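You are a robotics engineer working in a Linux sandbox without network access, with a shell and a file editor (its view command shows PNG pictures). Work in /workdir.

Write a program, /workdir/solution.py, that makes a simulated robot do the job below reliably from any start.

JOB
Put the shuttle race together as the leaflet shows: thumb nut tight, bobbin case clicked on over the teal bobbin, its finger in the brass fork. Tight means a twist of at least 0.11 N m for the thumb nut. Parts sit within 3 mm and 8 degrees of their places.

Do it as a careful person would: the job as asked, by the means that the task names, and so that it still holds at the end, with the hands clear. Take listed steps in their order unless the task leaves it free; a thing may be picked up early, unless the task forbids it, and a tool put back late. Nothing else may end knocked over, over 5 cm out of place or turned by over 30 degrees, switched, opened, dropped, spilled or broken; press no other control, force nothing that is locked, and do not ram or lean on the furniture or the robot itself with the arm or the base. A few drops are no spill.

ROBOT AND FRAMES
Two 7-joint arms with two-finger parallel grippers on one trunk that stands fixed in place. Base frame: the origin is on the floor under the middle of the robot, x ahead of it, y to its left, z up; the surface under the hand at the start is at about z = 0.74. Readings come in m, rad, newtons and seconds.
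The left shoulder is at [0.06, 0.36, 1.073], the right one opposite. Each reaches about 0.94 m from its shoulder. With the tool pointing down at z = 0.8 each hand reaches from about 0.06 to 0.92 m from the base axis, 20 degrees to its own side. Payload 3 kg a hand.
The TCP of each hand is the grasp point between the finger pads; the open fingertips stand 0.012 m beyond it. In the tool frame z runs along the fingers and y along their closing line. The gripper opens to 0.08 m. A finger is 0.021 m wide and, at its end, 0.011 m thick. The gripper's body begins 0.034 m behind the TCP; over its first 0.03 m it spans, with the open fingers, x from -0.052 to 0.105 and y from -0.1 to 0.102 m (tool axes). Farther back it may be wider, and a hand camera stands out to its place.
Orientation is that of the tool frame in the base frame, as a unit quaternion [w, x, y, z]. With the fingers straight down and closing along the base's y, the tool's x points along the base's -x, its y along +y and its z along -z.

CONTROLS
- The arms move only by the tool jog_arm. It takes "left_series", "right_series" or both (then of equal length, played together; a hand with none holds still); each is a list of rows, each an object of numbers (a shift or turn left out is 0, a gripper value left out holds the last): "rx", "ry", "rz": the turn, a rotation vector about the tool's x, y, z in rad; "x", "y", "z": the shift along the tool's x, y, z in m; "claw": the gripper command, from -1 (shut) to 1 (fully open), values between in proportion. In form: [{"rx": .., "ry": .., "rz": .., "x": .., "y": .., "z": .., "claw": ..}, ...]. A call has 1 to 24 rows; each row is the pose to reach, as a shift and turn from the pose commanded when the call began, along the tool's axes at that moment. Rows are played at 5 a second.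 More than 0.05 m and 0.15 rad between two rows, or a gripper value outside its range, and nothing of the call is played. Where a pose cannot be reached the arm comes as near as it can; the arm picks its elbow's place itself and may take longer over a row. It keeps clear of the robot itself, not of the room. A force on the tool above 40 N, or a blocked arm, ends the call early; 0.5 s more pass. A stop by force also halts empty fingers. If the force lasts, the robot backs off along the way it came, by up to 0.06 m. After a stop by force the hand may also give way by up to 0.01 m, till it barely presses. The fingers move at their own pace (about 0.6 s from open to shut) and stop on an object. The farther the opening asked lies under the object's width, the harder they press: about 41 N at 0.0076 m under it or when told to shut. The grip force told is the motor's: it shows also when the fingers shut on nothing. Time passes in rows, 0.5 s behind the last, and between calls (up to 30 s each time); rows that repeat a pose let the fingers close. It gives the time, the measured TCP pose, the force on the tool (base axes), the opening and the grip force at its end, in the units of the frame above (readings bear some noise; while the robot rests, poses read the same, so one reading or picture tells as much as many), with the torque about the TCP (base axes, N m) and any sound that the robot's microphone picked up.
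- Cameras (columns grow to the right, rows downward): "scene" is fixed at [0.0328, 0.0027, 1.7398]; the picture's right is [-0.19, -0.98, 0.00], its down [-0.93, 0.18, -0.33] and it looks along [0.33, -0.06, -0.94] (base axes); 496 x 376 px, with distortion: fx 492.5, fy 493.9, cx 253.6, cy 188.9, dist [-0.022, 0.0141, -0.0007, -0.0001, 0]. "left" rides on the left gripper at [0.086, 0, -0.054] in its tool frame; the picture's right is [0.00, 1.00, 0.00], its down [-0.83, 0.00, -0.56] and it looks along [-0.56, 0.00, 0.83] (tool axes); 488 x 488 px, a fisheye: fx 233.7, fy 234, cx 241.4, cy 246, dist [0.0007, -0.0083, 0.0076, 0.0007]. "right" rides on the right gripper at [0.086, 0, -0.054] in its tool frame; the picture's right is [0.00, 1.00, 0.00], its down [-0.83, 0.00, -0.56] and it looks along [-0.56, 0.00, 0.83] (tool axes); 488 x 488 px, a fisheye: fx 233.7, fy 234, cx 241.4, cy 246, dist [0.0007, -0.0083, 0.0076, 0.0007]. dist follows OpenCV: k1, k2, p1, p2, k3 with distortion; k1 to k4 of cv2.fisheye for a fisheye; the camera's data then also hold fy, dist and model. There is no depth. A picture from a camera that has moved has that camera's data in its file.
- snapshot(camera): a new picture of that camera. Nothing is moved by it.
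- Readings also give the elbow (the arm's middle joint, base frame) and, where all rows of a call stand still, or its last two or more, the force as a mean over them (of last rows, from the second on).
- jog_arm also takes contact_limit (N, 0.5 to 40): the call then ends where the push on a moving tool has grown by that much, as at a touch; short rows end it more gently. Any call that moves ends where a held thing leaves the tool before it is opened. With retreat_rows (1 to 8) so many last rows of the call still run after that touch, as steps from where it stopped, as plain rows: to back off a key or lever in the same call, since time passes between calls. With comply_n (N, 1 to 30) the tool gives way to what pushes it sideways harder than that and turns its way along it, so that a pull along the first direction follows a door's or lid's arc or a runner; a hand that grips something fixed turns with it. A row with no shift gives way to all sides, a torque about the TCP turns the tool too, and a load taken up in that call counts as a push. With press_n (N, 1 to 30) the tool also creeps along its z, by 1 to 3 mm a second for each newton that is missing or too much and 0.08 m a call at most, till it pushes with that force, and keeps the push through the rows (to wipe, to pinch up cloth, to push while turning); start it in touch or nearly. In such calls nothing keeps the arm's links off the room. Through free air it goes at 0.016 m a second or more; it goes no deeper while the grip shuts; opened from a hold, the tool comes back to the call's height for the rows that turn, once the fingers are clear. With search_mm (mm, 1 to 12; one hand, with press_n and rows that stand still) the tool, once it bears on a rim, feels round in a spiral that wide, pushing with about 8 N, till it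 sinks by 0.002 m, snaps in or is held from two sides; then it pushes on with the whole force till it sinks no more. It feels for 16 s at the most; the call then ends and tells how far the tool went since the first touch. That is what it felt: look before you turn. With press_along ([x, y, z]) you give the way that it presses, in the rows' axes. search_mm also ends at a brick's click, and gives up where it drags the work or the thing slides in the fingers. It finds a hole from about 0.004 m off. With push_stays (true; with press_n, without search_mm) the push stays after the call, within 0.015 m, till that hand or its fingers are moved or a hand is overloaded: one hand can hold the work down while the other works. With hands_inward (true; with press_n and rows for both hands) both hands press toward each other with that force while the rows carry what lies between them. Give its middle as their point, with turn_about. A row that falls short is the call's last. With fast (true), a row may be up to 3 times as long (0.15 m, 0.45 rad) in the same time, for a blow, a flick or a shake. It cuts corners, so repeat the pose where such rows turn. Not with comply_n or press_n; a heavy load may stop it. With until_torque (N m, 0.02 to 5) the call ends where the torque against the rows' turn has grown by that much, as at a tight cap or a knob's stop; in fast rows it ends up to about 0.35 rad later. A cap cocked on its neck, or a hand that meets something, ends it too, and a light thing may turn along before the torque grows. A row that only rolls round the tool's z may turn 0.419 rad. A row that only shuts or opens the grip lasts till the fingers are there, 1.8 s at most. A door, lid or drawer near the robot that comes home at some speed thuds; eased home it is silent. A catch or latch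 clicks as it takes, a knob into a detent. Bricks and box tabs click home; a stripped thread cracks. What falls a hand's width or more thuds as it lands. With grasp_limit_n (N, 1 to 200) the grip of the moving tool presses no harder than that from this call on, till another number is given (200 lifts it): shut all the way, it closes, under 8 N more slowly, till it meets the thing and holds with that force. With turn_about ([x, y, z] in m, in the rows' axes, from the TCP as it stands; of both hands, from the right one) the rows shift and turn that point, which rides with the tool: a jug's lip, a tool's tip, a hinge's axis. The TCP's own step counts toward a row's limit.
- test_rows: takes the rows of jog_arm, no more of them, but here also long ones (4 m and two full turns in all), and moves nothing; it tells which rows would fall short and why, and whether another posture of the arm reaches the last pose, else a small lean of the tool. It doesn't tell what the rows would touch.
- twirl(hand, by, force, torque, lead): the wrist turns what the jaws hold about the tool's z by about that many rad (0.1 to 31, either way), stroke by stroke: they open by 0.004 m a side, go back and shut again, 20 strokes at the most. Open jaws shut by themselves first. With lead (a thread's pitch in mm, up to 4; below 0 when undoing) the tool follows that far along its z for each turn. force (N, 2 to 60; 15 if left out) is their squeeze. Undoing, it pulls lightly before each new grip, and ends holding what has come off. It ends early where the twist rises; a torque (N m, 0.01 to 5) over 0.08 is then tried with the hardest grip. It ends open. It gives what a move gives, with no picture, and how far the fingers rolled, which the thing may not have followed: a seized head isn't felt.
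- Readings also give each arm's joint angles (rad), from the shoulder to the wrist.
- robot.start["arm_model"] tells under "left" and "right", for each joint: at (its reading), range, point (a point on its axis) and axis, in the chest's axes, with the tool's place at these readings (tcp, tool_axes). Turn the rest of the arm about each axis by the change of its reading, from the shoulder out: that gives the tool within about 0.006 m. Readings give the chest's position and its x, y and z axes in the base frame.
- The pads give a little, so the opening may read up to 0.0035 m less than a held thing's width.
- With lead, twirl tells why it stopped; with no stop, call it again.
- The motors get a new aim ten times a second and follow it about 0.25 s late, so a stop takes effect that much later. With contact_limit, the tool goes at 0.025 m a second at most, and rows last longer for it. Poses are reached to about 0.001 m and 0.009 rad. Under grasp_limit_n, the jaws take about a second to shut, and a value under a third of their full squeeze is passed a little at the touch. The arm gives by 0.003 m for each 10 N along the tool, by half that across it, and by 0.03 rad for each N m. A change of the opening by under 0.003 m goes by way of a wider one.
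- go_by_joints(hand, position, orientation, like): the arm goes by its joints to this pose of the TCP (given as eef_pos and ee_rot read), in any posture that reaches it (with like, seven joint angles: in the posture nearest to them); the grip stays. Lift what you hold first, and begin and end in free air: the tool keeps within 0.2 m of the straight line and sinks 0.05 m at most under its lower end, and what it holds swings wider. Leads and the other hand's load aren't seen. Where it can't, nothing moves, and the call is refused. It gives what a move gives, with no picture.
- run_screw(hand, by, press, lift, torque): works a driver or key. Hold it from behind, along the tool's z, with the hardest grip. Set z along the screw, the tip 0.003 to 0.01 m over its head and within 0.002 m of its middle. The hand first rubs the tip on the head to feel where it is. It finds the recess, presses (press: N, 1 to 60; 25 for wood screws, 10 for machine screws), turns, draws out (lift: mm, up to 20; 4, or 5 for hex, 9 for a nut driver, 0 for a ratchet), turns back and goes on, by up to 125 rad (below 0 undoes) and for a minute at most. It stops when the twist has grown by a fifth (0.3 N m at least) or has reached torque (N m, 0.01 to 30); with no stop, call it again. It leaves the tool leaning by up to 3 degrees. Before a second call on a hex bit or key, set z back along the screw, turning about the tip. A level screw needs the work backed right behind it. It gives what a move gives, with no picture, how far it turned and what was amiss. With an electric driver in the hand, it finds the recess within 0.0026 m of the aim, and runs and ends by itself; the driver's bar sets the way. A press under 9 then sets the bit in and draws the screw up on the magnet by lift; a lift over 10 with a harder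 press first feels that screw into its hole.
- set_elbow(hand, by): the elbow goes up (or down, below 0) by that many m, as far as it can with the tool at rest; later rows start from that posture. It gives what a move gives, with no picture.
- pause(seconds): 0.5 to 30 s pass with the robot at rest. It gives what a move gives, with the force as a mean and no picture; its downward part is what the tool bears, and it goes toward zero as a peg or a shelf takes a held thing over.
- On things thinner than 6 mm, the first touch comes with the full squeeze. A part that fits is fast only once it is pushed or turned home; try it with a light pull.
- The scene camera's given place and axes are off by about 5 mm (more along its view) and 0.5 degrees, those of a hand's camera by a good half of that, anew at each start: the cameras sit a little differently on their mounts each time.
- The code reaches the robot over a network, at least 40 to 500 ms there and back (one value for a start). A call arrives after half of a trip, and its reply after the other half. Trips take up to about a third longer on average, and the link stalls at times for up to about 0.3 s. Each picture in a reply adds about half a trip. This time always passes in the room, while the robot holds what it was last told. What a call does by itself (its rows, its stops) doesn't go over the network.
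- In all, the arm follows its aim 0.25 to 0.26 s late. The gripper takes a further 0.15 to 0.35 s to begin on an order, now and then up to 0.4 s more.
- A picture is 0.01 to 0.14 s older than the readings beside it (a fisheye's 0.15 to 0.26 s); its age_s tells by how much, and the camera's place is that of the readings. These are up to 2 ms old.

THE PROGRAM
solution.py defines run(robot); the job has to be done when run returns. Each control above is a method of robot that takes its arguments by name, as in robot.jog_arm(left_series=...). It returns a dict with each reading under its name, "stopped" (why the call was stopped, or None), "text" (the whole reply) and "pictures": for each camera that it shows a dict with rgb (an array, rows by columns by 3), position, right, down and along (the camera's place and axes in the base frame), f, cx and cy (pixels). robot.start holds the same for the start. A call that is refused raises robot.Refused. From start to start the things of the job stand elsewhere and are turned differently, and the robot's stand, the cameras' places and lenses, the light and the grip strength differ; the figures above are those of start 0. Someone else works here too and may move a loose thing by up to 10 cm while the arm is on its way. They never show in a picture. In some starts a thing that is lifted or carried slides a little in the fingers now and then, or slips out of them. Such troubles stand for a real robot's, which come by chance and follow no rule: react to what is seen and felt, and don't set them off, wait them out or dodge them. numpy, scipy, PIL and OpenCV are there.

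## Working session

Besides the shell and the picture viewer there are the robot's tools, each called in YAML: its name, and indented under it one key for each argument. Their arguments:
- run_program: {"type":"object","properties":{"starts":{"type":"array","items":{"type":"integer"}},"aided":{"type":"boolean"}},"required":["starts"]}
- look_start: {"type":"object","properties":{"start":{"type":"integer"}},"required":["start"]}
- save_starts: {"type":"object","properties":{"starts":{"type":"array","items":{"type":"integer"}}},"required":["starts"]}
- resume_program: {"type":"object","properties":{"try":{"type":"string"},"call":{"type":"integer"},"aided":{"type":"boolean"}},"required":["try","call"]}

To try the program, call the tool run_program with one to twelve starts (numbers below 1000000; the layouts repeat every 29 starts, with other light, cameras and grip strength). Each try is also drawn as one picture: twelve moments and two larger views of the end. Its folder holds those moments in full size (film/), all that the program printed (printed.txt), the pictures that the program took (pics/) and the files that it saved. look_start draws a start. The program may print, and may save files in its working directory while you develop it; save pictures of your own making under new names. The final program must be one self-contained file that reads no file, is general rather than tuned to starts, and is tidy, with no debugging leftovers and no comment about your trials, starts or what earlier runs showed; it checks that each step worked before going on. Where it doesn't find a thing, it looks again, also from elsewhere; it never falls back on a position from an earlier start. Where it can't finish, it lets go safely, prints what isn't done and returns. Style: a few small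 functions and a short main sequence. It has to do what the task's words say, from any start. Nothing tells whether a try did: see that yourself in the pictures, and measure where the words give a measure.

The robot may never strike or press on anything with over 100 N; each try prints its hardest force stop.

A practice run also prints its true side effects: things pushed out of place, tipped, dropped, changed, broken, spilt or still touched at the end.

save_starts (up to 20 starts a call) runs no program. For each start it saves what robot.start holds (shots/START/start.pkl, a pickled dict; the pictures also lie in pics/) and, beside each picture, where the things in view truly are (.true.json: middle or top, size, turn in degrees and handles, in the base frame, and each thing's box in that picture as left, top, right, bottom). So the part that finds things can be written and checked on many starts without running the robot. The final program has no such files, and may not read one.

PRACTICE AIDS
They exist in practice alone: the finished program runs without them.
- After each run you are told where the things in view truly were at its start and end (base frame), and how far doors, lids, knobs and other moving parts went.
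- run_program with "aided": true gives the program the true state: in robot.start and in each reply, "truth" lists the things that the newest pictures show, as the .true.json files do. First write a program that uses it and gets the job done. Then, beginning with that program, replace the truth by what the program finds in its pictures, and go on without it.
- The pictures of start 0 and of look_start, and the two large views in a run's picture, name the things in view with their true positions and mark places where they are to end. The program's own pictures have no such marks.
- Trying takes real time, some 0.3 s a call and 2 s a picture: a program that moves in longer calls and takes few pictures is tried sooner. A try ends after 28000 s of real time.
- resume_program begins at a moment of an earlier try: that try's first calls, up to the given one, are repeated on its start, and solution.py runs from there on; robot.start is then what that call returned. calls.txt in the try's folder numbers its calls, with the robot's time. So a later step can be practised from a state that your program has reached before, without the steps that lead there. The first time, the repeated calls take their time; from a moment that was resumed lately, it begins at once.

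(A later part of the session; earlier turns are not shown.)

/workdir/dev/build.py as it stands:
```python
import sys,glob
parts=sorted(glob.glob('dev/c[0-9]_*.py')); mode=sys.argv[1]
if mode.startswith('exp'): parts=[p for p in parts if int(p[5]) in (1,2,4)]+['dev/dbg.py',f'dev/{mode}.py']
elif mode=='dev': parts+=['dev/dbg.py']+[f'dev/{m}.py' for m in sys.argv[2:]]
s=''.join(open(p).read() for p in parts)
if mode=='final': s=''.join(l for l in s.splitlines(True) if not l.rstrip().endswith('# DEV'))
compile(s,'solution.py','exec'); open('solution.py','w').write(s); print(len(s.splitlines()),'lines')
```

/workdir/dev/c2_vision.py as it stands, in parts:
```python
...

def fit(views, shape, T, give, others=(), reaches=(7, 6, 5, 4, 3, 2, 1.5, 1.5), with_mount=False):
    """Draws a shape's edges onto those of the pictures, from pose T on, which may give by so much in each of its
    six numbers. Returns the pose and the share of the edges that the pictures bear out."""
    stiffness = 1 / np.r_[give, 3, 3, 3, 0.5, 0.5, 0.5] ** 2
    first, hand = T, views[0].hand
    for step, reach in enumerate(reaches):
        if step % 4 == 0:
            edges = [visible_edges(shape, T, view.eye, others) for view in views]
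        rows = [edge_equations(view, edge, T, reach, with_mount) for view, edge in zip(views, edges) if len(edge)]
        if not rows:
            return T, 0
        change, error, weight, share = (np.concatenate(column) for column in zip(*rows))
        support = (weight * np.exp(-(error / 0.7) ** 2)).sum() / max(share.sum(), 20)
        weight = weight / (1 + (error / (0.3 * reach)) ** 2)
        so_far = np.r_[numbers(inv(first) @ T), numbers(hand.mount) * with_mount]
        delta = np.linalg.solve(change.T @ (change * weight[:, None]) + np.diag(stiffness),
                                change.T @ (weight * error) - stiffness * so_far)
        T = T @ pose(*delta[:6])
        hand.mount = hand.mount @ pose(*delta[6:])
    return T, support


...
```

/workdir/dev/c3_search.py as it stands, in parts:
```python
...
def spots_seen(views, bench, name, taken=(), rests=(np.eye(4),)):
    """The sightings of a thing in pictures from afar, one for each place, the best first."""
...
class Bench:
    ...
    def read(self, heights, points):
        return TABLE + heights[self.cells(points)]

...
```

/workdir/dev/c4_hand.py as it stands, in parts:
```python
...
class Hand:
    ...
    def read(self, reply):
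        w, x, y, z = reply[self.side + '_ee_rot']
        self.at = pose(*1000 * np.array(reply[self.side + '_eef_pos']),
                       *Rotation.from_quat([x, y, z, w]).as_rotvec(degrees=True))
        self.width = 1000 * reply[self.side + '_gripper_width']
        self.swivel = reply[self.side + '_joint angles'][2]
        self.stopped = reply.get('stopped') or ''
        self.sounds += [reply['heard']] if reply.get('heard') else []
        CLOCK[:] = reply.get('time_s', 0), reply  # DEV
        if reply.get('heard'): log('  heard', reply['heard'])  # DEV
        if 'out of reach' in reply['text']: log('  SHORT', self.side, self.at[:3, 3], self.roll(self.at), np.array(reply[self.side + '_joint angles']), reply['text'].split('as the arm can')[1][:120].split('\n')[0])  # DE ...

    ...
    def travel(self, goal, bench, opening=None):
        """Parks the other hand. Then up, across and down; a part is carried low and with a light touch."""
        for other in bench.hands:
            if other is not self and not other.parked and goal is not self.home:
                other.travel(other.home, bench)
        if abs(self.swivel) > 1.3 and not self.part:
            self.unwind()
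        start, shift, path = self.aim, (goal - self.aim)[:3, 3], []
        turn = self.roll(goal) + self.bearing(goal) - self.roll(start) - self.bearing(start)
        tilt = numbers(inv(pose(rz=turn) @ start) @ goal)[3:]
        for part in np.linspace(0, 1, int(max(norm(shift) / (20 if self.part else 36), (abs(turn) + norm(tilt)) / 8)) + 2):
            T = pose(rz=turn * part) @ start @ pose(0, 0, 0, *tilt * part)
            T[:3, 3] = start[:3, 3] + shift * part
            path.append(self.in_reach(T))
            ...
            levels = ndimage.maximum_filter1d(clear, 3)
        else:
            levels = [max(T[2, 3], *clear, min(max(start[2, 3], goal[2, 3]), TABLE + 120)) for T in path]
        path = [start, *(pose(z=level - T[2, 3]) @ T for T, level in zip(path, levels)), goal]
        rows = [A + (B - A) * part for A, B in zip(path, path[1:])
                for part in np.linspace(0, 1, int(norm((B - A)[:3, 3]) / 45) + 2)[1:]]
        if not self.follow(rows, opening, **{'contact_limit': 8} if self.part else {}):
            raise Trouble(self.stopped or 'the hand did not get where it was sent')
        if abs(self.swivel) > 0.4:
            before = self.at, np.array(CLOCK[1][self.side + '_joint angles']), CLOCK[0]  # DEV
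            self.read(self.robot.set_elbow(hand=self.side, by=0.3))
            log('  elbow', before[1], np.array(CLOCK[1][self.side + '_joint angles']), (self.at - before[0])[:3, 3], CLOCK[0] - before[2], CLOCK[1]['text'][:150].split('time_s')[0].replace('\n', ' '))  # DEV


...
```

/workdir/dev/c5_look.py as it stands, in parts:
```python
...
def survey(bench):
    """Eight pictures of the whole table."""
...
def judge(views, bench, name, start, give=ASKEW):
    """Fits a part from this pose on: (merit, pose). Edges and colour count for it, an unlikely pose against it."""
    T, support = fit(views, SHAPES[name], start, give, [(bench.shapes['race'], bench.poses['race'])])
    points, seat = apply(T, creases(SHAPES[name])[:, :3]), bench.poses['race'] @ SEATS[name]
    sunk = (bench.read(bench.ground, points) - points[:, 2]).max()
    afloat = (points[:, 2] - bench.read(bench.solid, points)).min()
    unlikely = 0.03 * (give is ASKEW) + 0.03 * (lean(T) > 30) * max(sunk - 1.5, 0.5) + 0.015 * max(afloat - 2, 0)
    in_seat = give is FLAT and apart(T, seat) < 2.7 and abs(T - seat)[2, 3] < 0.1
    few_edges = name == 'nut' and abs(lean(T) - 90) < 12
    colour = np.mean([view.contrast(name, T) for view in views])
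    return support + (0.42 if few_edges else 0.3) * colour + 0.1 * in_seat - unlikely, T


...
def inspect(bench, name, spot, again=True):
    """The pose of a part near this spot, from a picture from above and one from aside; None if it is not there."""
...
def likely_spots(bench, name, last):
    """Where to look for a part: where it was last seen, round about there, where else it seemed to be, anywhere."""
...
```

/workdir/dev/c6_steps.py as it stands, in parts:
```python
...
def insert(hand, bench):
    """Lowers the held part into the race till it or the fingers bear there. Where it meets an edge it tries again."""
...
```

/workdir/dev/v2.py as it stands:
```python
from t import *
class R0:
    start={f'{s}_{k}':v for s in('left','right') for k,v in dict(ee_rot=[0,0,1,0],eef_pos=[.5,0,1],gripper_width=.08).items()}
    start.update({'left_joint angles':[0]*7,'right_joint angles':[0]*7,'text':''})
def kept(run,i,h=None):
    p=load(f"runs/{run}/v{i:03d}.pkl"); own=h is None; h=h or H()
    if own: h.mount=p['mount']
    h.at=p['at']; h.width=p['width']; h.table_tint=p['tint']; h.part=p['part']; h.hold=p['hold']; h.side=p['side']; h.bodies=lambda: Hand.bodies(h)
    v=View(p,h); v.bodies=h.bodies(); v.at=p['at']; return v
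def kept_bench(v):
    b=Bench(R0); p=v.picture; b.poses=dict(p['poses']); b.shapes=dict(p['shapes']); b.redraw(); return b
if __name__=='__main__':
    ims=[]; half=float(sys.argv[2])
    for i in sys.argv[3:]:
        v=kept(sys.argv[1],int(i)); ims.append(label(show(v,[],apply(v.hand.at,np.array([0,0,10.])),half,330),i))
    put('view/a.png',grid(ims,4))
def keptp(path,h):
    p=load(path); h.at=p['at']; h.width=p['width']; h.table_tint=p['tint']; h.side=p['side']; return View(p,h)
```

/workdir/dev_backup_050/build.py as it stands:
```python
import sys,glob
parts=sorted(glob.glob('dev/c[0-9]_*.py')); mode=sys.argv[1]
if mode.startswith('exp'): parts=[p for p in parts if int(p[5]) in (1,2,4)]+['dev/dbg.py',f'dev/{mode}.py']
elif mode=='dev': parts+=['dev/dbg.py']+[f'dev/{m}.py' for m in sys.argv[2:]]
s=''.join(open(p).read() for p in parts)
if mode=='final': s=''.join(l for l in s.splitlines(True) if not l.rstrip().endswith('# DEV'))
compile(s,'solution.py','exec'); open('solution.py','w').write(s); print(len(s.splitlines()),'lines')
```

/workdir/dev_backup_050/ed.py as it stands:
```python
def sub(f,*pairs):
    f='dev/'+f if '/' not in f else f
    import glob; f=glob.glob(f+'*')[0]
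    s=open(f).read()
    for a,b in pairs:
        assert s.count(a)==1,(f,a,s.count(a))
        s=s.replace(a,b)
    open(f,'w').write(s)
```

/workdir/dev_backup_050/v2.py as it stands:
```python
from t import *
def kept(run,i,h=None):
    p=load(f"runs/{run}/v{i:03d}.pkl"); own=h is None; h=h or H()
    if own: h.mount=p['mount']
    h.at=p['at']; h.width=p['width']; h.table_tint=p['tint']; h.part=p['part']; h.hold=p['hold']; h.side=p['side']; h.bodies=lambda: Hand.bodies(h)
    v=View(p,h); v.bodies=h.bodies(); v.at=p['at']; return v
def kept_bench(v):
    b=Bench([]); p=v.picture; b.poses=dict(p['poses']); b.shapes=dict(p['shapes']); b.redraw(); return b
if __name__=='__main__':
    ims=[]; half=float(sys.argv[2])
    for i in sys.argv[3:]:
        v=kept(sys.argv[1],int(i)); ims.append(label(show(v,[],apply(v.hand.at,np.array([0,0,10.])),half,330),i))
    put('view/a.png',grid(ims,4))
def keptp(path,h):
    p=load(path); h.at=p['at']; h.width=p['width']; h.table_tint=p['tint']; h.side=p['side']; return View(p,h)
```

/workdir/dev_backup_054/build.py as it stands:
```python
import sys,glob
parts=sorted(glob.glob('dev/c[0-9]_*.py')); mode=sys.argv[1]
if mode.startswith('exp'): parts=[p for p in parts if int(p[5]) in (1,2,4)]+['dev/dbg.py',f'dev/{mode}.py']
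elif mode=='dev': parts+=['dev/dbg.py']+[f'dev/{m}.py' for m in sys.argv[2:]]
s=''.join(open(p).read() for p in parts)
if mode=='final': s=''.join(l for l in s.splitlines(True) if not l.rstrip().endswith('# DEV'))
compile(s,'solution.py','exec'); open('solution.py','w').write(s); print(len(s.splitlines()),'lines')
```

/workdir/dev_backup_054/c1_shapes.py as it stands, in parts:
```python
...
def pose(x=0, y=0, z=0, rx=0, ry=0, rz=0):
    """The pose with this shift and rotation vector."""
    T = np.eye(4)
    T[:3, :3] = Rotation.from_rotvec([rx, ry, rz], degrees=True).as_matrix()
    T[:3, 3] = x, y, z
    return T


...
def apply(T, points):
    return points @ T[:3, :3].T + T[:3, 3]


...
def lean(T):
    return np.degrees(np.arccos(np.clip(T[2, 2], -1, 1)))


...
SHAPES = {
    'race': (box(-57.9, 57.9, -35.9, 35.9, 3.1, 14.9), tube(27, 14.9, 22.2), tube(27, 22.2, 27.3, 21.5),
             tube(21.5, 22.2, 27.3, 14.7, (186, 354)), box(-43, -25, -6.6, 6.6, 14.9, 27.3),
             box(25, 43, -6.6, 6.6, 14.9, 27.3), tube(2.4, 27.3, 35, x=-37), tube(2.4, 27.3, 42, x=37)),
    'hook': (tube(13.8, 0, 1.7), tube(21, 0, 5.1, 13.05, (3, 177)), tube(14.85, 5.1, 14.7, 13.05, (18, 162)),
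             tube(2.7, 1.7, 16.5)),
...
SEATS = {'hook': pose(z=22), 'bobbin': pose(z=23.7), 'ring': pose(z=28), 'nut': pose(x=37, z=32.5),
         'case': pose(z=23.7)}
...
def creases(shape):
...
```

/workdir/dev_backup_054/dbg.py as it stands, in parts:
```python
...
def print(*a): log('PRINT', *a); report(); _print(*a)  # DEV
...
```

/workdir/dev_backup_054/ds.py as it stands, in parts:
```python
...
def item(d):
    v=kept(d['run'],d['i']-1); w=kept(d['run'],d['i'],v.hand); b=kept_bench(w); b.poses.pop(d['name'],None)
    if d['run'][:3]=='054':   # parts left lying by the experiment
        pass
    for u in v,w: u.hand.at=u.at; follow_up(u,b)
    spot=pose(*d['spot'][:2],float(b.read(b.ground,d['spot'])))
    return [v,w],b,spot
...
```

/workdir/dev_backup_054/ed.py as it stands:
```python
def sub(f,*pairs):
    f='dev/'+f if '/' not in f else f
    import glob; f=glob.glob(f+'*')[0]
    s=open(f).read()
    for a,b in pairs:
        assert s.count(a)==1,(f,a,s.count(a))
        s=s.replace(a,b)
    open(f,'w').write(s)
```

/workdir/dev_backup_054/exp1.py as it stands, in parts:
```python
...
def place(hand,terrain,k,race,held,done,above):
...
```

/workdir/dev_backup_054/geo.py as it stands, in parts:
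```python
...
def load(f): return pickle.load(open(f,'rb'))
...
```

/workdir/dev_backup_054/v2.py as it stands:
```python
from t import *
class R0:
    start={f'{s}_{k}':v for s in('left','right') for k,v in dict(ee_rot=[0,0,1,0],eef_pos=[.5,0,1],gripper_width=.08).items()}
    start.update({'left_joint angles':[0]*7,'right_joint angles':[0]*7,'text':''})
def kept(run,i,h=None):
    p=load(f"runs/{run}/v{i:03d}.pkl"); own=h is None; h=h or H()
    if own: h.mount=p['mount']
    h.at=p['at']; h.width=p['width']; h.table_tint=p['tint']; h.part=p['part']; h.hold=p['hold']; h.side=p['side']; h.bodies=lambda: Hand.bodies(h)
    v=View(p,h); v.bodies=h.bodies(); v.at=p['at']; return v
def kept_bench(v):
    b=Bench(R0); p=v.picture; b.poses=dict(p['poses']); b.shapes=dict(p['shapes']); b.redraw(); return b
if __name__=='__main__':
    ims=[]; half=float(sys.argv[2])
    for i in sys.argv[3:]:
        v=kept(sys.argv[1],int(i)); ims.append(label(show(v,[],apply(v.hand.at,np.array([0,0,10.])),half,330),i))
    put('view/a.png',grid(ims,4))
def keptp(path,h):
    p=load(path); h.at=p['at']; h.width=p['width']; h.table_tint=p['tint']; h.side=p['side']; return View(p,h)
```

```bash
cd /workdir; cat dev/c6_steps.py; cat dev/dbg.py
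```

```text
# ---------------------------------------------------------------- picking and placing

def grips(name):
    """The grips on an upright part: TCP pose in the part's frame, width, cost, and whether it fits at the seat."""
    def grip(turn, x, y, tips, width, cost, fits=True):
        return [(pose(rz=turn) @ pose(x, y, tips + abs(tilt) / 7, rz=flip) @ DOWN @ pose(ry=tilt) @ pose(z=-TIP),
                 width, cost + abs(tilt) / 2, fits and not tilt)
                for flip in (0, 180) for tilt in ((0, -14, 14) if tips > 2 else (0, -7, 7))]

    if name == 'hook':
        ways = [grip(turn, x, 6.1, tips, 17.4, abs(turn) / 20 + abs(x) + tips - 6.5)
                for turn in range(-35, 36, 7) for x in (0, -4, 4) for tips in (6.5, 10)]
        ways += [grip(90 + turn, 4.5, 0, 6.5, 28.2, 6 + abs(turn) / 10) for turn in (-10, 0, 10)]
    elif name == 'ring':
        ways = [grip(90, x, 0, 5.9, 13.8, 24.8 - x, x > 20) for x in (24.8, 21, 17)]
        ways += [grip(turn, 39, 0, 1.2, 13.7, 10, False) for turn in (0, 180)]
        ways += [grip(turn, 0, 28.5, 1.2, 30.6, 10, False) for turn in (-90, 90)]
        ways += [grip(turn, 0, 0, 1.2, 53.8, 4 + abs(turn) / 20) for turn in range(-45, 46, 15)]
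    elif name == 'case':
        ways = [grip(90 + turn, x, 0, tips, 24.6, abs(x) + tips - 8, abs(turn) == 40)
                for turn in range(-40, 41, 10) for x in (0, -4, 4) for tips in (8, 11.5)]
    else:
        width, depths = {'bobbin': (20.2, (3, 6.5)), 'nut': (19.4, (3.5, 6.5, 11.5))}[name]
        ways = [grip(turn, x, 0, tips, width, abs(x) + tips - depths[0])
                for turn in range(0, 180, 10) for x in (0, -4, 4, -7, 7) for tips in depths]
    return [way for pair in ways for way in pair]


def seat_cost(hand, bench, T, wide=False):
    return hand.strain(T) + bench.overlap(apply(T, BODY), wide) / 2


def fingertips(tool, width):
    return apply(tool, np.array([[0, width / 2, TIP], [0, -width / 2, TIP]]))


def grip_cost(hand, bench, tool, width, wide=False):
    """What speaks against a grip: strain, things in the way, and that one like it has failed before."""
    missed = sum(np.exp(-cdist(fingertips(tool, width), miss, 'sqeuclidean') / 20).sum() for miss in hand.misses)
    return seat_cost(hand, bench, tool, wide) + 3 * bench.overlap(apply(tool, hull(width + 8)[len(BODY):])) + 12 * missed


def choose_grip(bench, name, T):
    """The best hand and grip, the grip's width, and whether the part can go to its seat in it."""
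    ways, seat = [(hand, *way) for hand in bench.hands for way in grips(name)], bench.poses['race'] @ SEATS[name]
    here = np.array([cost + grip_cost(hand, bench, T @ G, width) + hand.parked for hand, G, width, cost, _ in ways])
    there = np.array([0.6 * hand.stretch(seat[:3, 3]) + (0 if name in ROUND else seat_cost(hand, bench, seat @ G))
                      if fits else np.inf for hand, G, _, _, fits in ways])
    there -= there.min()
    best = (here + np.minimum(there, 20)).argmin()
    log('grip', ways[best][0].side, name, numbers(ways[best][1] @ DOWN)[[0, 1, 2, 5]], ways[best][2], 'cost', here[best], there[best], 'roll', ways[best][0].roll(T @ ways[best][1]), 'lean', lean(ways[best][1] @ DOWN))  # DEV
    return *ways[best][:3], there[best] < 20


def pick(hand, bench, name, T, G, width):
    """Grips a part gently, so that it is not flung if it slips, and lifts it a little."""
    hand.misses.append(fingertips(T @ G, width))
    hand.travel(T @ G @ pose(z=-24), bench, width + 8)
    view = hand.look()
    follow_up(view, bench)
    seen, support = fit([view], SHAPES[name], T, (2, 2, 0.3, 0.5, 0.5, 3), hand.bodies())
    log('hover', name, support, numbers(inv(T) @ seen))  # DEV
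    if support < 0.2:
        raise Trouble(f'the {name} is no longer there')
    if hand.move(T @ G @ pose(z=-5), step=2, contact_limit=4):
        hand.move(T @ G, step=0.8, contact_limit=4)
    short = -apply(inv(T @ G), hand.at[:3, 3])[2]
    if short > 3:
        raise Trouble(f'a finger met something beside the {name}')
    hand.grip(width - 4.2)
    hand.rest()
    hand.part, hand.span = name, width
    hand.hold = hand.gripped = inv(hand.at) @ T
    hand.hold[1, 3] = inv(G)[1, 3]
    del bench.poses[name]
    bench.redraw()
    hand.first_seen = seen_in_hand(hand.look(), hand)
    log('gripped', name, 'short', short, 'width', hand.width, width, CLOCK[1][hand.side + '_gripper_force'])  # DEV
    if abs(hand.width - width + 0.7) > 1.6 or not hand.move(pose(z=10) @ hand.aim, step=3, contact_limit=5):
        release(hand, bench)
        raise Trouble(f'the {name} did not come up')
    hand.misses.pop()
    bench.sounds.clear()


def holding(hand):
    return hand.part and hand.width > hand.span - 2.6


def release(hand, bench):
    """Opens the fingers, draws them back, and notes where the part should now be."""
    name, T = hand.part, hand.at @ hand.hold
    hand.grip(hand.span + 6)
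    hand.part, bench.poses[name] = None, T
    hand.move(hand.aim @ pose(z=-26), step=9)
    bench.redraw()


def free_spot(hand, bench):
    """A bare place on the table near the hand, well away from everything, that both hands reach."""
    grid = level_grid((520, -50), (220, 350), 10).reshape(-1, 3)
    cells = bench.cells(grid)
    room = np.minimum(bench.room, ndimage.distance_transform_edt(bench.wide == 0) + 20)[cells]
    clear = ndimage.distance_transform_edt(bench.tall == 0)[cells]
    cost = (norm(grid - hand.at[:3, 3], axis=1) / 10 + 2 * np.maximum(75 - room, 0) + np.maximum(120 - clear, 0)
            + sum(other.stretch(grid + [20, 0, 0]) for other in bench.hands))
    return pose(*grid[cost.argmin()])


def set_down(hand, bench, goal=None):
    """Lowers the held part onto a free spot, the tool turned as in the goal (else so that the part is level)."""
    spot, tool = free_spot(hand, bench), inv(hand.hold) if goal is None else goal
    points = apply(tool @ hand.hold, creases(SHAPES[hand.part])[:, :3])
    tool = pose(*-points.mean(0)[:2], -min(*points[:, 2], *apply(tool, hull(hand.span))[:, 2] - 1.5)) @ tool
    goal = min((spot @ pose(rz=turn) @ tool for turn in range(0, 360, 10)),
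               key=lambda T: seat_cost(hand, bench, T, wide=True) + abs(hand.roll(T)) / 30)
    hand.travel(pose(z=14) @ goal, bench)
    hand.move(pose(z=-1) @ goal, step=0.8, contact_limit=3)
    release(hand, bench)


def purchase(points, tool):
    """Where the pads would close on these points: the tool's pose, the width, and a cost if they would bear badly."""
    x, y, z = apply(inv(tool), points).T
    between, on_pad = y[(abs(x) < 12) & (z < TIP + 1.5)], (abs(x) < 8.5) & (abs(z - 2) < 8.5)
    sides = [np.c_[x, z][on_pad & (abs(y - end) < 0.9)] for end in (between.min(initial=99), between.max(initial=-99))]
    if min(map(len, sides)) == 0:
        return tool, 0, np.inf
    cost = 80 / min(map(len, sides)) ** 0.5 + norm(sides[0].mean(0) - sides[1].mean(0))
    return tool @ pose(y=(between.min() + between.max()) / 2), np.ptp(between) + 0.7, cost


def upturns(hand, bench, name, T):
    """Ways to grip a tipped part and tilt the tool so that it comes up: cost, grip, width and the tool's last tilt."""
    points, tilts = apply(T, lattice(SHAPES[name], 0.7)), (-28, -14, 0, 18, 36, 52)
    fallen, ground = np.degrees(np.arctan2(T[1, 2], T[0, 2])), points[:, 2].min()
    for turn, first, x, lift in product(range(0, 360, 180 if lean(T) < 160 else 30), tilts, range(-12, 13, 3), (1.5, 4, 8)):
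        tool = pose(*points.mean(0)[:2], rz=fallen + turn) @ pose(x) @ DOWN @ pose(ry=first)
        tool, width, cost = purchase(points, pose(z=ground + lift - apply(tool, hull(0))[:, 2].min()) @ tool)
        last = min((DOWN @ pose(ry=tilt) for tilt in tilts), key=lambda last: lean(last @ inv(tool) @ T))
        drop = apply(last @ inv(tool), points[::7])[:, 2].min() - apply(last, hull(0))[:, 2].min()
        cost += lean(last @ inv(tool) @ T) / 4 + max(drop, 0) + grip_cost(hand, bench, tool, width, wide=True)
        yield cost, inv(T) @ tool, width, last


def turn_up(hand, bench, name, T):
    """Turns a tipped part as far towards upright as the wrist can, and sets it down."""
    cost, G, width, last = min(upturns(hand, bench, name, T), key=lambda way: way[0])
    log('turn up', name, cost, numbers(G), width, lean(last @ inv(G)), 'tilts', lean(T @ G @ DOWN), lean(last @ DOWN))  # DEV
    pick(hand, bench, name, T, G, width)
    set_down(hand, bench, last)


def seen_in_hand(view, hand):
    """The held part's pose in the hand as a picture shows it, where it may have slid or swung since it was gripped."""
    swing = {'ring': pose(ry=10), 'case': pose(rz=8)}.get(hand.part)
    swings = [np.eye(4)] + ([] if swing is None else [swing, inv(swing)])
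    starts = [hand.at @ pose(z=slid) @ swing @ hand.gripped for slid in (0, 3.5) for swing in swings]
    seen, support = best_fit([view], SHAPES[hand.part], starts, (0.8, 0.8, 3, 3, 3, 3), hand.bodies()[:1])
    log('in hand', hand.part, support, numbers(inv(hand.at) @ seen @ inv(hand.gripped)), hand.width, err(hand.part, seen))  # DEV
    return inv(hand.at) @ seen if support > 0.25 else hand.gripped


def check_hold(view, hand):
    """Makes sure that the part is still held, and notes where it is if it has slid or swung."""
    if not holding(hand):
        raise Trouble(f'the {hand.part} slipped out')
    seen = seen_in_hand(view, hand)
    change = numbers(seen @ inv(hand.first_seen)) * [1, 0, 1, 0, 1, 1]
    hand.hold = pose(*change * (abs(change[2:]) > [1.8, 1, 2.5, 2.5]).any()) @ hand.gripped
    hand.alt = hand.gripped, seen, seen @ inv(hand.first_seen) @ hand.gripped  # DEV
    if change[2] > 4.2:
        raise Trouble(f'the {hand.part} slid to the fingertips')


# Heights in the race: where a part begins to meet it, where the part comes to bear, where the fingertips do.
DEPTHS = {'hook': (29, 22, 28), 'bobbin': (40, 23.6, 37), 'ring': (43, 28, 38), 'nut': (43, 38.5, 32.5),
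          'case': (40, 23.6, 41)}
NUDGES = [(0.1 * k * np.cos(2.4 * k), 0.1 * k * np.sin(2.4 * k)) for k in range(10)]


def insert(hand, bench):
    """Lowers the held part into the race till it or the fingers bear there. Where it meets an edge it tries again."""
    name = hand.part
    meets, bears, tips = DEPTHS[name]
    turns = [pose(rz=turn) for turn in range(0, 360, 10 if name in ROUND else 360)]

    def tool(turn, height, x=0, y=0):
        return bench.poses['race'] @ pose(x, y, height - SEATS[name][2, 3]) @ SEATS[name] @ turn @ inv(hand.hold)

    for nudge in NUDGES:
        turn = min(turns, key=lambda turn: seat_cost(hand, bench, tool(turn, bears))
                   + abs(hand.roll(tool(turn, bears)) - hand.roll(hand.aim)) / 100)
        hand.travel(tool(turn, max(meets + 10, 51)), bench)
        view = watch_race(hand, bench)
        if view is None:
            continue
        check_hold(view, hand)
        hand.move(tool(turn, meets + 3, *nudge), step=5, contact_limit=3)
        hand.move(tool(turn, bears - 2, *nudge), step=1, contact_limit=3)
        hand.rest()
        at = inv(bench.poses['race']) @ hand.at
        above = min((at @ hand.hold)[2, 3] - bears, at[2, 3] - TIP - tips)
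        log('insert', hand.side, name, np.array(nudge), 'above', above, 'base', numbers(at @ hand.hold)[[0, 1, 2, 5]], 'tips', at[2, 3] - TIP, tell(name))  # DEV
        if TRUTH: log('  ALT', name, *np.round([*[v for H in hand.alt for v in (hand.at @ H)[:3, 3] - true_pose(name)[:3, 3]], *(bench.poses['race'] - true_pose('race'))[:2, 3], *hand.at[:2, 0], above], 2))  # DEV
        if above < 1.3 and holding(hand):
            release(hand, bench)
            bench.poses[name] = bench.poses['race'] @ SEATS[name]
            return
    raise Trouble(f'the {name} does not go in')


def carry(bench, name, T):
    """Picks a part up and puts it into the race, or else down again where it is easier to take."""
    if lean(T) > 30:
        return turn_up(hand_for(bench, T), bench, name, T)
    hand, G, width, fits = choose_grip(bench, name, T)
    pick(hand, bench, name, T, G, width)
    if fits:
        insert(hand, bench)
    else:
        set_down(hand, bench)


def sits(bench, name, T, proud):
    """Whether a part at this pose is in its seat, or stands at most so far proud of it."""
    x, y, z, _, _, turn = numbers(inv(bench.poses['race'] @ SEATS[name]) @ T)
    log('sits', name, np.array([x, y, z, turn, lean(T)]), tell(name))  # DEV
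    return np.hypot(x, y) < 2.7 and -3 < z < proud and lean(T) < 5 and (name in ROUND or abs(turn) < 6)


# ---------------------------------------------------------------- fastening

def tighten(hand, bench):
    """Turns the nut on in strokes till three of them stop at more than the twist asked for. As the wrist swings back
    after such a stop, the last turn is a slow one, in which the pads slip at about 0.19 N m."""
    nut = bench.poses['nut']

    def tool(roll, turned):
        return hand.above(bench.poses['race'] @ SEATS['nut'], max(nut[2, 3] - TABLE + 7 - turned / 450, 39.5) + TIP, roll)

    rolls = np.arange(130, -131, -10)
    costs = np.array([bench.overlap(apply(tool(roll, 9000), BODY)) for roll in rolls])
    labels, _ = ndimage.label(costs <= np.sort(costs)[5])
    rolls = rolls[labels == np.bincount(labels[labels > 0]).argmax()][:25]
    hand.travel(pose(z=15) @ tool(rolls[0], 0), bench, 27)
    if not watch_race(hand, bench):
        raise Trouble('the race was moved')
    turned, stops = 0, 0
    while stops < 3 and turned < 3600:
        hand.grip(27, grasp_limit_n=200)
        hand.follow([hand.aim @ pose(rz=-turn) for turn in np.arange(20, rolls[0] - hand.roll(hand.aim) + 1, 20)])
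        hand.move(tool(rolls[0], turned), step=5, contact_limit=8)
        hand.grip(0, grasp_limit_n=23)
        hand.jog([hand.aim @ pose(z=turn / 450, rz=turn) for turn in rolls[0] - rolls[2::2]], until_torque=0.125)
        turned, stops = turned + max(rolls[0] - hand.roll(hand.at), 20), stops + ('torque' in hand.stopped)
        log('stroke', turned, stops, hand.width, CLOCK[1][hand.side + '_gripper_force'], CLOCK[1][hand.side + '_torque'], numbers(inv(bench.poses['race'] @ SEATS['nut']) @ hand.at)[:3], tell('nut'), err('race', bench.poses['race']))  # DEV
    if stops == 3:
        hand.jog([hand.aim @ pose(z=turn / 40, rz=turn) for turn in np.linspace(2.5, 60, 24)])
        log('last turn', hand.stopped, hand.width, CLOCK[1][hand.side + '_torque'], tell('nut'), err('race', bench.poses['race']))  # DEV
    hand.grip(27, grasp_limit_n=200)
    hand.move(pose(z=26) @ hand.aim)
    bench.poses['nut'] = bench.poses['race'] @ SEATS['nut']
    return stops == 3


def click_on(hand, bench):
    """Presses the case down with the shut fingers till it snaps on."""
    top = min((hand.above(bench.poses['case'], SEATS['case'][2, 3] + 18 + TIP, roll) for roll in range(-130, 131, 10)),
              key=lambda T: seat_cost(hand, bench, T) + abs(T[:3, 1] @ bench.poses['race'][:3, 0]))
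    hand.travel(pose(z=22) @ top, bench, 0)
    if not watch_race(hand, bench):
        raise Trouble('the race was moved')
    hand.move(pose(z=5) @ top, step=3, contact_limit=4)
    for force in 8, 18:
        hand.move(pose(z=-7) @ top, step=0.7, contact_limit=force)
        log('press', force, hand.at[2, 3] - top[2, 3], bench.sounds, tell('case'))  # DEV
        if 'snap' in str(bench.sounds):
            break
    hand.move(pose(z=26) @ top)
    return 'snap' in str(bench.sounds)


# How a part is made fast, and how far it may stand proud of its seat before that.
FASTENINGS = {'nut': (tighten, 7.5), 'case': (click_on, 4)}


# ---------------------------------------------------------------- the job

def let_go(bench):
    """Puts down what a hand still holds, and gets the fingers clear."""
    for hand in bench.hands:
        with suppress(Trouble):
            if holding(hand):
                set_down(hand, bench)
        with suppress(Trouble):
            if hand.part:
                release(hand, bench)
            elif hand.at[2, 3] < TABLE + 100:
                hand.move(hand.aim @ pose(z=-30))


def fit_part(bench, name):
    """Looks where a part is and takes the next step with it, until it is seen to be fast in its seat."""
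    fasten, proud = FASTENINGS.get(name, (None, 2.3))
    state = 'loose'
    for _ in range(20):
        try:
            T = locate(bench, name)
            if T is None:
                break
            if state == 'jammed' or not sits(bench, name, T, proud):
                state = 'loose'
                carry(bench, name, T)
            elif not fasten or state == 'fast' and sits(bench, name, T, 2.5):
                return bench.build_in(name)
            else:
                state = 'fast' if fasten(hand_for(bench, T), bench) else 'jammed'
        except Trouble as trouble:
            print(f'Looking again: {trouble}.')
            let_go(bench)
    raise Trouble(f'the {name} is lost or would not go on')


def run(robot):
    robot = Spy(robot)  # DEV
    bench = Bench(robot)
    try:
        get_bearings(bench)
        log('stock', *[(k, err(k, bench.poses[k])[:2]) for k in SEATS if k in bench.poses])  # DEV
        for name in SEATS:
            fit_part(bench, name)
        print('The shuttle race is together.')
    except Trouble as trouble:
        print(f'Gave up: {trouble}. Not fitted: {", ".join(bench.to_fit)}.')
    let_go(bench)
    for hand in bench.hands:
        with suppress(Trouble):
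            hand.travel(hand.home, bench)
    log('end', *[(k, *tell(k)[1:]) for k in SEATS])  # DEV
    report()  # DEV
import pickle, os, time  # DEV
np.set_printoptions(precision=2, suppress=True, linewidth=200, legacy='1.25')  # DEV
KEPT = []; CLOCK = [0, None]; TRUTH = {}; CALLS = [0]; LINES = []  # DEV
NAME = dict(race='shuttle race', hook='shuttle hook', ring='race ring', case='bobbin case', nut='thumb nut', bobbin='teal bobbin', tray='shuttle parts tray')  # DEV
def log(*a): LINES.append(' '.join(map(str, [f'[{len(KEPT)} c{CALLS[0]} {CLOCK[0]:.0f}s]', *[round(float(v), 2) if isinstance(v, (float, np.floating)) else v for v in a]])))  # DEV
def report(): open('log.txt', 'w').write('\n'.join(LINES) + '\n')  # DEV
_print = print  # DEV
def print(*a): log('PRINT', *a); report(); _print(*a)  # DEV
def keep(view, **more):  # DEV
    h = view.hand; b = BENCH[0] if BENCH else None  # DEV
    pickle.dump(dict(view.picture, side=h.side, mount=h.mount, at=h.at, width=h.width, part=h.part, hold=h.hold, tint=getattr(h, 'table_tint', None), truth=dict(TRUTH), call=CALLS[0], joints=CLOCK[1][h.side + '_joint angles'], poses=dict(b.poses), shapes=dict(b.shapes), **more), open(f'v{len(KEPT) + 1:03d}.pkl', 'wb')); KEPT.append(1); report()  # DEV
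BENCH = []; _init = Bench.__init__  # DEV
def _spy_init(self, hands): _init(self, hands); BENCH[:] = [self]  # DEV
Bench.__init__ = _spy_init  # DEV
def true_pose(k):  # DEV
    t = TRUTH[NAME[k]]; c = np.array(t['centre']) * 1000  # DEV
    return pose(c[0], c[1], t['foot_top_z'][0] * 1000, rz=t['yaw'] + (90 if k == 'tray' else 0)) @ pose(y=-dict(hook=3.75, case=5.8).get(k, 0))  # DEV
def err(k, T):  # DEV
    if T is None or NAME[k] not in TRUTH: return np.zeros(0) if T is None else np.r_[T[:3, 3], heading(T), lean(T)].round(1)  # DEV
    R = true_pose(k); return np.r_[(T - R)[:3, 3], wrap(heading(T) - heading(R)) * (k not in ROUND), lean(T), TRUTH[NAME[k]]['tilt']].round(1)  # DEV
def tell(k): return ('true', numbers(inv(true_pose('race')) @ true_pose(k))[[0, 1, 2, 5]].round(1), TRUTH[NAME[k]]['tilt']) if NAME[k] in TRUTH else ''  # DEV
class Spy:  # DEV
    def __init__(s, robot): s.r = robot; s.start = robot.start; s.Refused = robot.Refused; TRUTH.update({t['name']: t for t in robot.start.get('truth') or []})  # DEV
    def __getattr__(s, n):  # DEV
        def f(**k):  # DEV
            r = getattr(s.r, n)(**k); CALLS[0] += 1; TRUTH.update({t['name']: t for t in r.get('truth') or []}); return r  # DEV
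        return f  # DEV
```

```bash
cd /workdir; cp -r dev dev_backup_057 2>/dev/null; rm -f dev_backup_057/*.pkl; python3 - <<'E'
import sys; sys.path.insert(0,'dev')
from ed import sub
sub('c2',("reaches=(7, 6, 5, 4, 3, 2, 1.5, 1.5), with_mount=False):","reaches=(7, 6, 5, 4, 3, 2, 1.5, 1.5), with_mount=False, least=20):"),
 ("max(share.sum(), 20)","max(share.sum(), least)"),
 ("Returns the pose and the share of the edges that the pictures bear out.","Returns the pose, and the share of the edge points (of so many at least) that the pictures bear out."))
sub('c5',("[(bench.shapes['race'], bench.poses['race'])])\n    points, seat","[(bench.shapes['race'], bench.poses['race'])], least=120)\n    points, seat"),
 ("0.03 * (lean(T) > 30) * max(sunk - 1.5, 0.5) + 0.015 * max(afloat - 2, 0)","0.03 * max(sunk - 1.5, 0.5 * (lean(T) > 30)) + 0.015 * max(afloat - 2, 0)"))
sub('c4',("self.swivel = reply[self.side + '_joint angles'][2]","self.swivel, _, self.twist = np.abs(reply[self.side + '_joint angles'][2:5])"),
 ("if abs(self.swivel) > 1.3 and not self.part:","if (self.swivel > 1.3 or self.twist > 1.5) and not self.part:"),
 ("if abs(self.swivel) > 0.4:","if self.swivel > 0.4:"))
sub('c6',("range(0, 360, 180 if lean(T) < 160 else 30)","range(0, 360, 90 if lean(T) < 160 else 30)"))
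E
grep -n "sunk" dev/c5_look.py; cat dev/r5.py; cat dev/r6.py; ls /tmp/*.ks; wc -w /tmp/*.ks; cat dev/exp56.py
```

```text
140:    sunk = (bench.read(bench.ground, points) - points[:, 2]).max()
142:    unlikely = 0.03 * (give is ASKEW) + 0.03 * max(sunk - 1.5, 0.5 * (lean(T) > 30)) + 0.015 * max(afloat - 2, 0)
# near recognition with the program's own recognise
from ds import *
import os,json
from multiprocessing import Pool
cv2.setNumThreads(1)
MID=dict(hook=(0,3.75,8.75),bobbin=(0,0,5.7),ring=(0,0,6.2),nut=(0,0,8),case=(0,5.8,9))
D=pickle.load(open('dev/ds.pkl','rb'))
def one(k):
    d=D[k]; name=d['name']; views,b,spot=item(d); b.to_fit=list(SEATS)[list(SEATS).index(name):]; t=time.process_time(); recognise(views,b,name,spot)
    return k,[dict(m=m,T=T,lean=lean(T),e=apply(T,np.array(MID[name]))-d['c'],c=np.mean([v.contrast(name,T) for v in views]),seat=norm(numbers(inv(b.poses['race']@SEATS[name])@T)[:2])) for m,T in STAGES],time.process_time()-t
if __name__=='__main__':

    ks=pickle.load(open(f'/tmp/{sys.argv[2]}.ks','rb'))
    pickle.dump(Pool(2).map(one,ks,1),open(f'/tmp/{sys.argv[1]}.res','wb')); print('done')
from ds import *
D=pickle.load(open('dev/ds.pkl','rb'))
def good(d,r):
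    t=d['tilt']; l=r['lean']
    if d['name']=='bobbin': t=min(t,180-t); l=min(l,180-l)
    return norm(r['e'][:2])<4 and abs(r['e'][2])<6 and abs(l-t)<14
for f in sys.argv[2:]:
    res=pickle.load(open(f'/tmp/{f}.res','rb')); n=np.zeros(5,int)
    for k,S,t in sorted(res,key=lambda r:(D[r[0]]['name'],r[0])):
        d=D[k]; r=S[-1]; ok=good(d,r)
        n+=[good(d,S[min(i,len(S)-1)]) and S[min(i,len(S)-1)]['m']>(.56 if d['name']=='nut' else .45) for i in range(5)]
        if sys.argv[1]=='all' or (d['d']>60 and r['m']>.4) or (d['d']<60 and (not ok or r['m']<.53)):
            print(f"{k:4} {d['run'][1:3]}_{d['run'][9:]:3} {d['i']:3} {d['name']:6} t{d['tilt']:3.0f} r{norm(d['rel'][:2]):3.0f} d{d['d']:3.0f} |",*[f"{s['m']:.2f}{' ' if good(d,s) else '*'}" for s in S],f"l{r['lean']:.0f} e{norm(r['e'][:2]):.1f},{r['e'][2]:.1f} c{r['c']:.2f} seat{r['seat']:.0f} {t:.0f}s")
    print(f,len(res),n)
/tmp/bad.ks
/tmp/hard.ks
/tmp/neg.ks
/tmp/rest.ks
   1 /tmp/bad.ks
   1 /tmp/hard.ks
   3 /tmp/neg.ks
   5 /tmp/rest.ks
  10 total
RNG = np.random.default_rng(0)
def drop(bench, name):
    T = locate(bench, name)
    if T is None or lean(T) > 30: return False
    hand, G, width, fits = choose_grip(bench, name, T)
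    pick(hand, bench, name, T, G, width)
    kind = RNG.choice(['table', 'edge', 'top', 'tray'], p=[.35, .25, .25, .15])
    a = RNG.uniform(0, 360)
    spot = dict(table=free_spot(hand, bench), edge=bench.poses['race'] @ pose(RNG.uniform(-60, 60), RNG.choice([-1, 1]) * RNG.uniform(30, 46)),
                top=bench.poses['race'] @ pose(rz=a) @ pose(RNG.uniform(3, 25)), tray=bench.poses['tray'] @ pose(*RNG.choice([(44, 70), (90, 0), (0, 110), (0, 0)])))[kind]
    if hand.stretch(spot[:3, 3]) > 10: spot, kind = free_spot(hand, bench), 'table'
    tilt = RNG.choice([-28, 0, 40, 52]) if kind in ('top', 'edge') else RNG.choice([45, 52])
    if name == 'ring': tilt = tilt / 2
    goals = [hand.above(spot, 30, roll) @ pose(ry=tilt) for roll in range(-100, 101, 20)]
    body = np.vstack([hull(hand.width + 8), apply(hand.hold, creases(SHAPES[name])[::8, :3])])
    goals = [pose(z=bench.headroom(apply(g, body))) @ g for g in goals]
    goal = min(goals, key=lambda g: g[2, 3] + hand.strain(g) + RNG.uniform(0, 5))
    hand.travel(goal, bench)
    release(hand, bench)
    hand.robot.pause(seconds=2)
    hand.look()
    log('DROP', name, kind, tilt, tell(name))
    return TRUTH[NAME[name]]['tilt'] % 180 < 10
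FASTENINGS['nut'] = (None, 7.5)
def run(robot):
    global RNG
    RNG = np.random.default_rng(int(abs(robot.start['left_eef_pos'][0] * 1e4)) + int(np.array(robot.start['pictures']['left']['rgb']).sum()))
    robot = Spy(robot); bench = Bench(robot)
    get_bearings(bench)
    for name in SEATS:
        for _ in range(2 if name != 'ring' else 1):
            try:
                if not drop(bench, name): break
            except Trouble as t:
                log('PRINT', t); let_go(bench)
        n = len(KEPT)
        try:
            fit_part(bench, name); ok = True
        except Trouble as t:
            ok = False; let_go(bench)
        log('RESULT', name, ok, len(KEPT) - n, tell(name))
        if not ok and name != 'nut': break
        if not ok: bench.to_fit.remove(name)
    report()
```

```bash
cd /workdir; python3 - <<'E'
import pickle,glob,numpy as np
# range of joint 5 (index 4) and joint 3 in normal runs
mx=[]
for d in sorted(glob.glob('runs/05[236]_start*')):
    js=[]
    for f in sorted(glob.glob(d+'/v*.pkl')):
        js.append(pickle.load(open(f,'rb'))['joints'])
    js=np.array(js)
    if len(js): print(d,len(js),np.abs(js[:,2]).max().round(2),np.abs(js[:,4]).max().round(2),js[:,5].min().round(2))
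E
```

```text
runs/052_start22 66 0.45 0.42 0.24
runs/052_start23 72 0.48 0.41 0.18
runs/052_start24 84 0.4 0.76 0.08
runs/052_start25 78 0.44 0.62 0.05
runs/052_start26 65 0.41 0.45 0.35
runs/052_start27 66 0.47 0.65 0.02
runs/052_start66 72 0.48 0.53 0.09
runs/052_start8 66 0.37 0.43 0.08
runs/053_start116 89 0.49 0.98 0.2
runs/053_start117 67 0.38 0.38 0.2
runs/053_start118 69 0.49 0.51 0.25
runs/053_start119 117 0.59 0.58 0.26
runs/053_start120 134 0.55 0.5 -0.06
runs/053_start121 136 0.62 0.65 0.22
runs/053_start122 95 0.62 0.48 0.14
runs/053_start123 114 0.57 0.5 0.24
runs/053_start124 140 0.57 0.4 0.07
runs/053_start125 82 0.53 0.51 0.03
runs/056_start1 100 0.44 2.18 -0.08
runs/056_start13 80 0.62 0.44 0.28
runs/056_start20 142 0.62 2.83 -0.57
runs/056_start5 83 0.62 0.88 0.24
```

```bash
cd /workdir; cat dev/ds.py; cat > dev/r8.py <<'E'
from ds import *
D=pickle.load(open('dev/ds.pkl','rb'))
from collections import defaultdict
out=defaultdict(list)
for k,d in enumerate(D):
    if d['d']<60 and norm(d['rel'][:2]-SEATS[d['name']][:2,3])<9 and d['tilt']<6 and len(out[d['name']])<8:
        views,b,spot=item(d); name=d['name']
        for dz in (0,3):
            T=b.poses['race']@pose(z=dz)@SEATS[name]
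            points=apply(T,creases(SHAPES[name])[:,:3])
            out[name].append(round((b.read(b.ground,points)-points[:,2]).max(),1))
print(dict(out))
E
python3 dev/r8.py
```

```text
from v2 import *
import re
def index():
    D=[]
    for f in sorted(glob.glob('runs/04[3-9]*/log.txt')+glob.glob('runs/0[5-9]*/log.txt')):
        run=f.split('/')[1]; seen=set()
        for l in open(f):
            m=re.match(r'\[(\d+) .*\] (?:inspect \w+|SAMPLE) (\w+)',l)
            if not m or int(m[1]) in seen: continue
            i,name=int(m[1]),m[2]; seen.add(i)
            try: p=load(f'runs/{run}/v{i:03d}.pkl'); q=load(f'runs/{run}/v{i-1:03d}.pkl')
            except FileNotFoundError: continue
            if NAME[name] not in p['truth']: continue
            t=p['truth'][NAME[name]]; c=np.array(t['centre'])*1000
            spot=(apply(q['at'],np.array([65,0,0.]))+apply(p['at'],np.array([10,0,0.])))/2
            rc=true_pose(p['truth'],'race')
            D.append(dict(run=run,i=i,name=name,c=c,tilt=t['tilt'],yaw=t['yaw'],spot=spot,d=norm((spot-c)[:2]),rel=apply(inv(rc),c),sample='SAMPLE' in l))
    pickle.dump(D,open('dev/ds.pkl','wb')); return D
def item(d):
    v=kept(d['run'],d['i']-1); w=kept(d['run'],d['i'],v.hand); b=kept_bench(w); b.poses.pop(d['name'],None)
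    if d['run'][:3]=='054':   # parts left lying by the experiment
        pass
    for u in v,w: u.hand.at=u.at; follow_up(u,b)
    spot=pose(*d['spot'][:2],float(b.read(b.ground,d['spot'])))
    return [v,w],b,spot
def tipped(d): return 10<d['tilt']<(170 if d['name']=='bobbin' else 181)
if __name__=='__main__':
    D=index(); import collections
    print(len(D),collections.Counter((d['name'],'far' if d['d']>45 else 'tipped' if tipped(d) else 'up') for d in D))
{'hook': [np.float64(-0.2), np.float64(-3.2), np.float64(-0.2), np.float64(-3.2), np.float64(-0.2), np.float64(-3.2), np.float64(-0.2), np.float64(-3.2)], 'bobbin': [np.float64(-0.4), np.float64(-3.4), np.float64(-0.4), np.float64(-3.4), np.float64(-0.4), np.float64(-3.4), np.float64(-0.4), np.float64(-3.4)], 'ring': [np.float64(-4.7), np.float64(-7.7), np.float64(-4.7), np.float64(-7.7), np.float64(-4.7), np.float64(-7.7), np.float64(-4.7), np.float64(-7.7)], 'nut': [np.float64(-18.2), np.float64(-21.2), np.float64(-18.2), np.float64(-21.2), np.float64(-10.7), np.float64(-13.7), np.float64(-9.2), np.float64(-12.2)], 'case': [np.float64(-0.4), np.float64(-3.4), np.float64(-0.4), np.float64(-3.4), np.float64(-0.4), np.float64(-3.4), np.float64(-0.4), np.float64(-3.4)]}
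```

```bash
cd /workdir; python3 - <<'E'
import sys; sys.path.insert(0,'dev')
from ed import sub
sub('c5',("def inspect(bench, name, spot, again=True):","def inspect(bench, name, spot, enough, again=True):"),
 ("return inspect(bench, name, T, again=False)","return inspect(bench, name, T, enough, again=False)"),
 ("if merit < (0.53 if name == 'nut' else 0.45):","if merit < enough + 0.08 * (name == 'nut'):"),
 ("""    for _ in range(2):
        yield bench.poses['race'] @ SEATS[name]
        yield from (T for _, T in spots_seen(survey(bench), bench, name, (), rests)[:5])
""","""    yield bench.poses['race'] @ SEATS[name]
    yield from (T for _, T in spots_seen(survey(bench), bench, name, (), rests)[:5])
"""),
 ('''    """Finds a part. Another part that was taken to lie there is now looked for at this one's old place."""
    last = bench.poses.pop(name, None)
    for spot in likely_spots(bench, name, last):
        T = None
        with suppress(Trouble):
            T = inspect(bench, name, spot)
''','''    """Finds a part, content with less in a second round. Another part that was taken to lie there is now looked for
    at this one's old place."""
    last = bench.poses.pop(name, None)
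    for enough, spot in ((enough, spot) for enough in (0.45, 0.38) for spot in likely_spots(bench, name, last)):
        T = None
        with suppress(Trouble):
            T = inspect(bench, name, spot, enough)
'''))
E
python3 dev/build.py dev; (time python3 dev/r5.py neg2 neg) 2>&1 | tail -4 > /tmp/neg2.out &
sleep 1; echo started
```

```text
1301 lines
started
```

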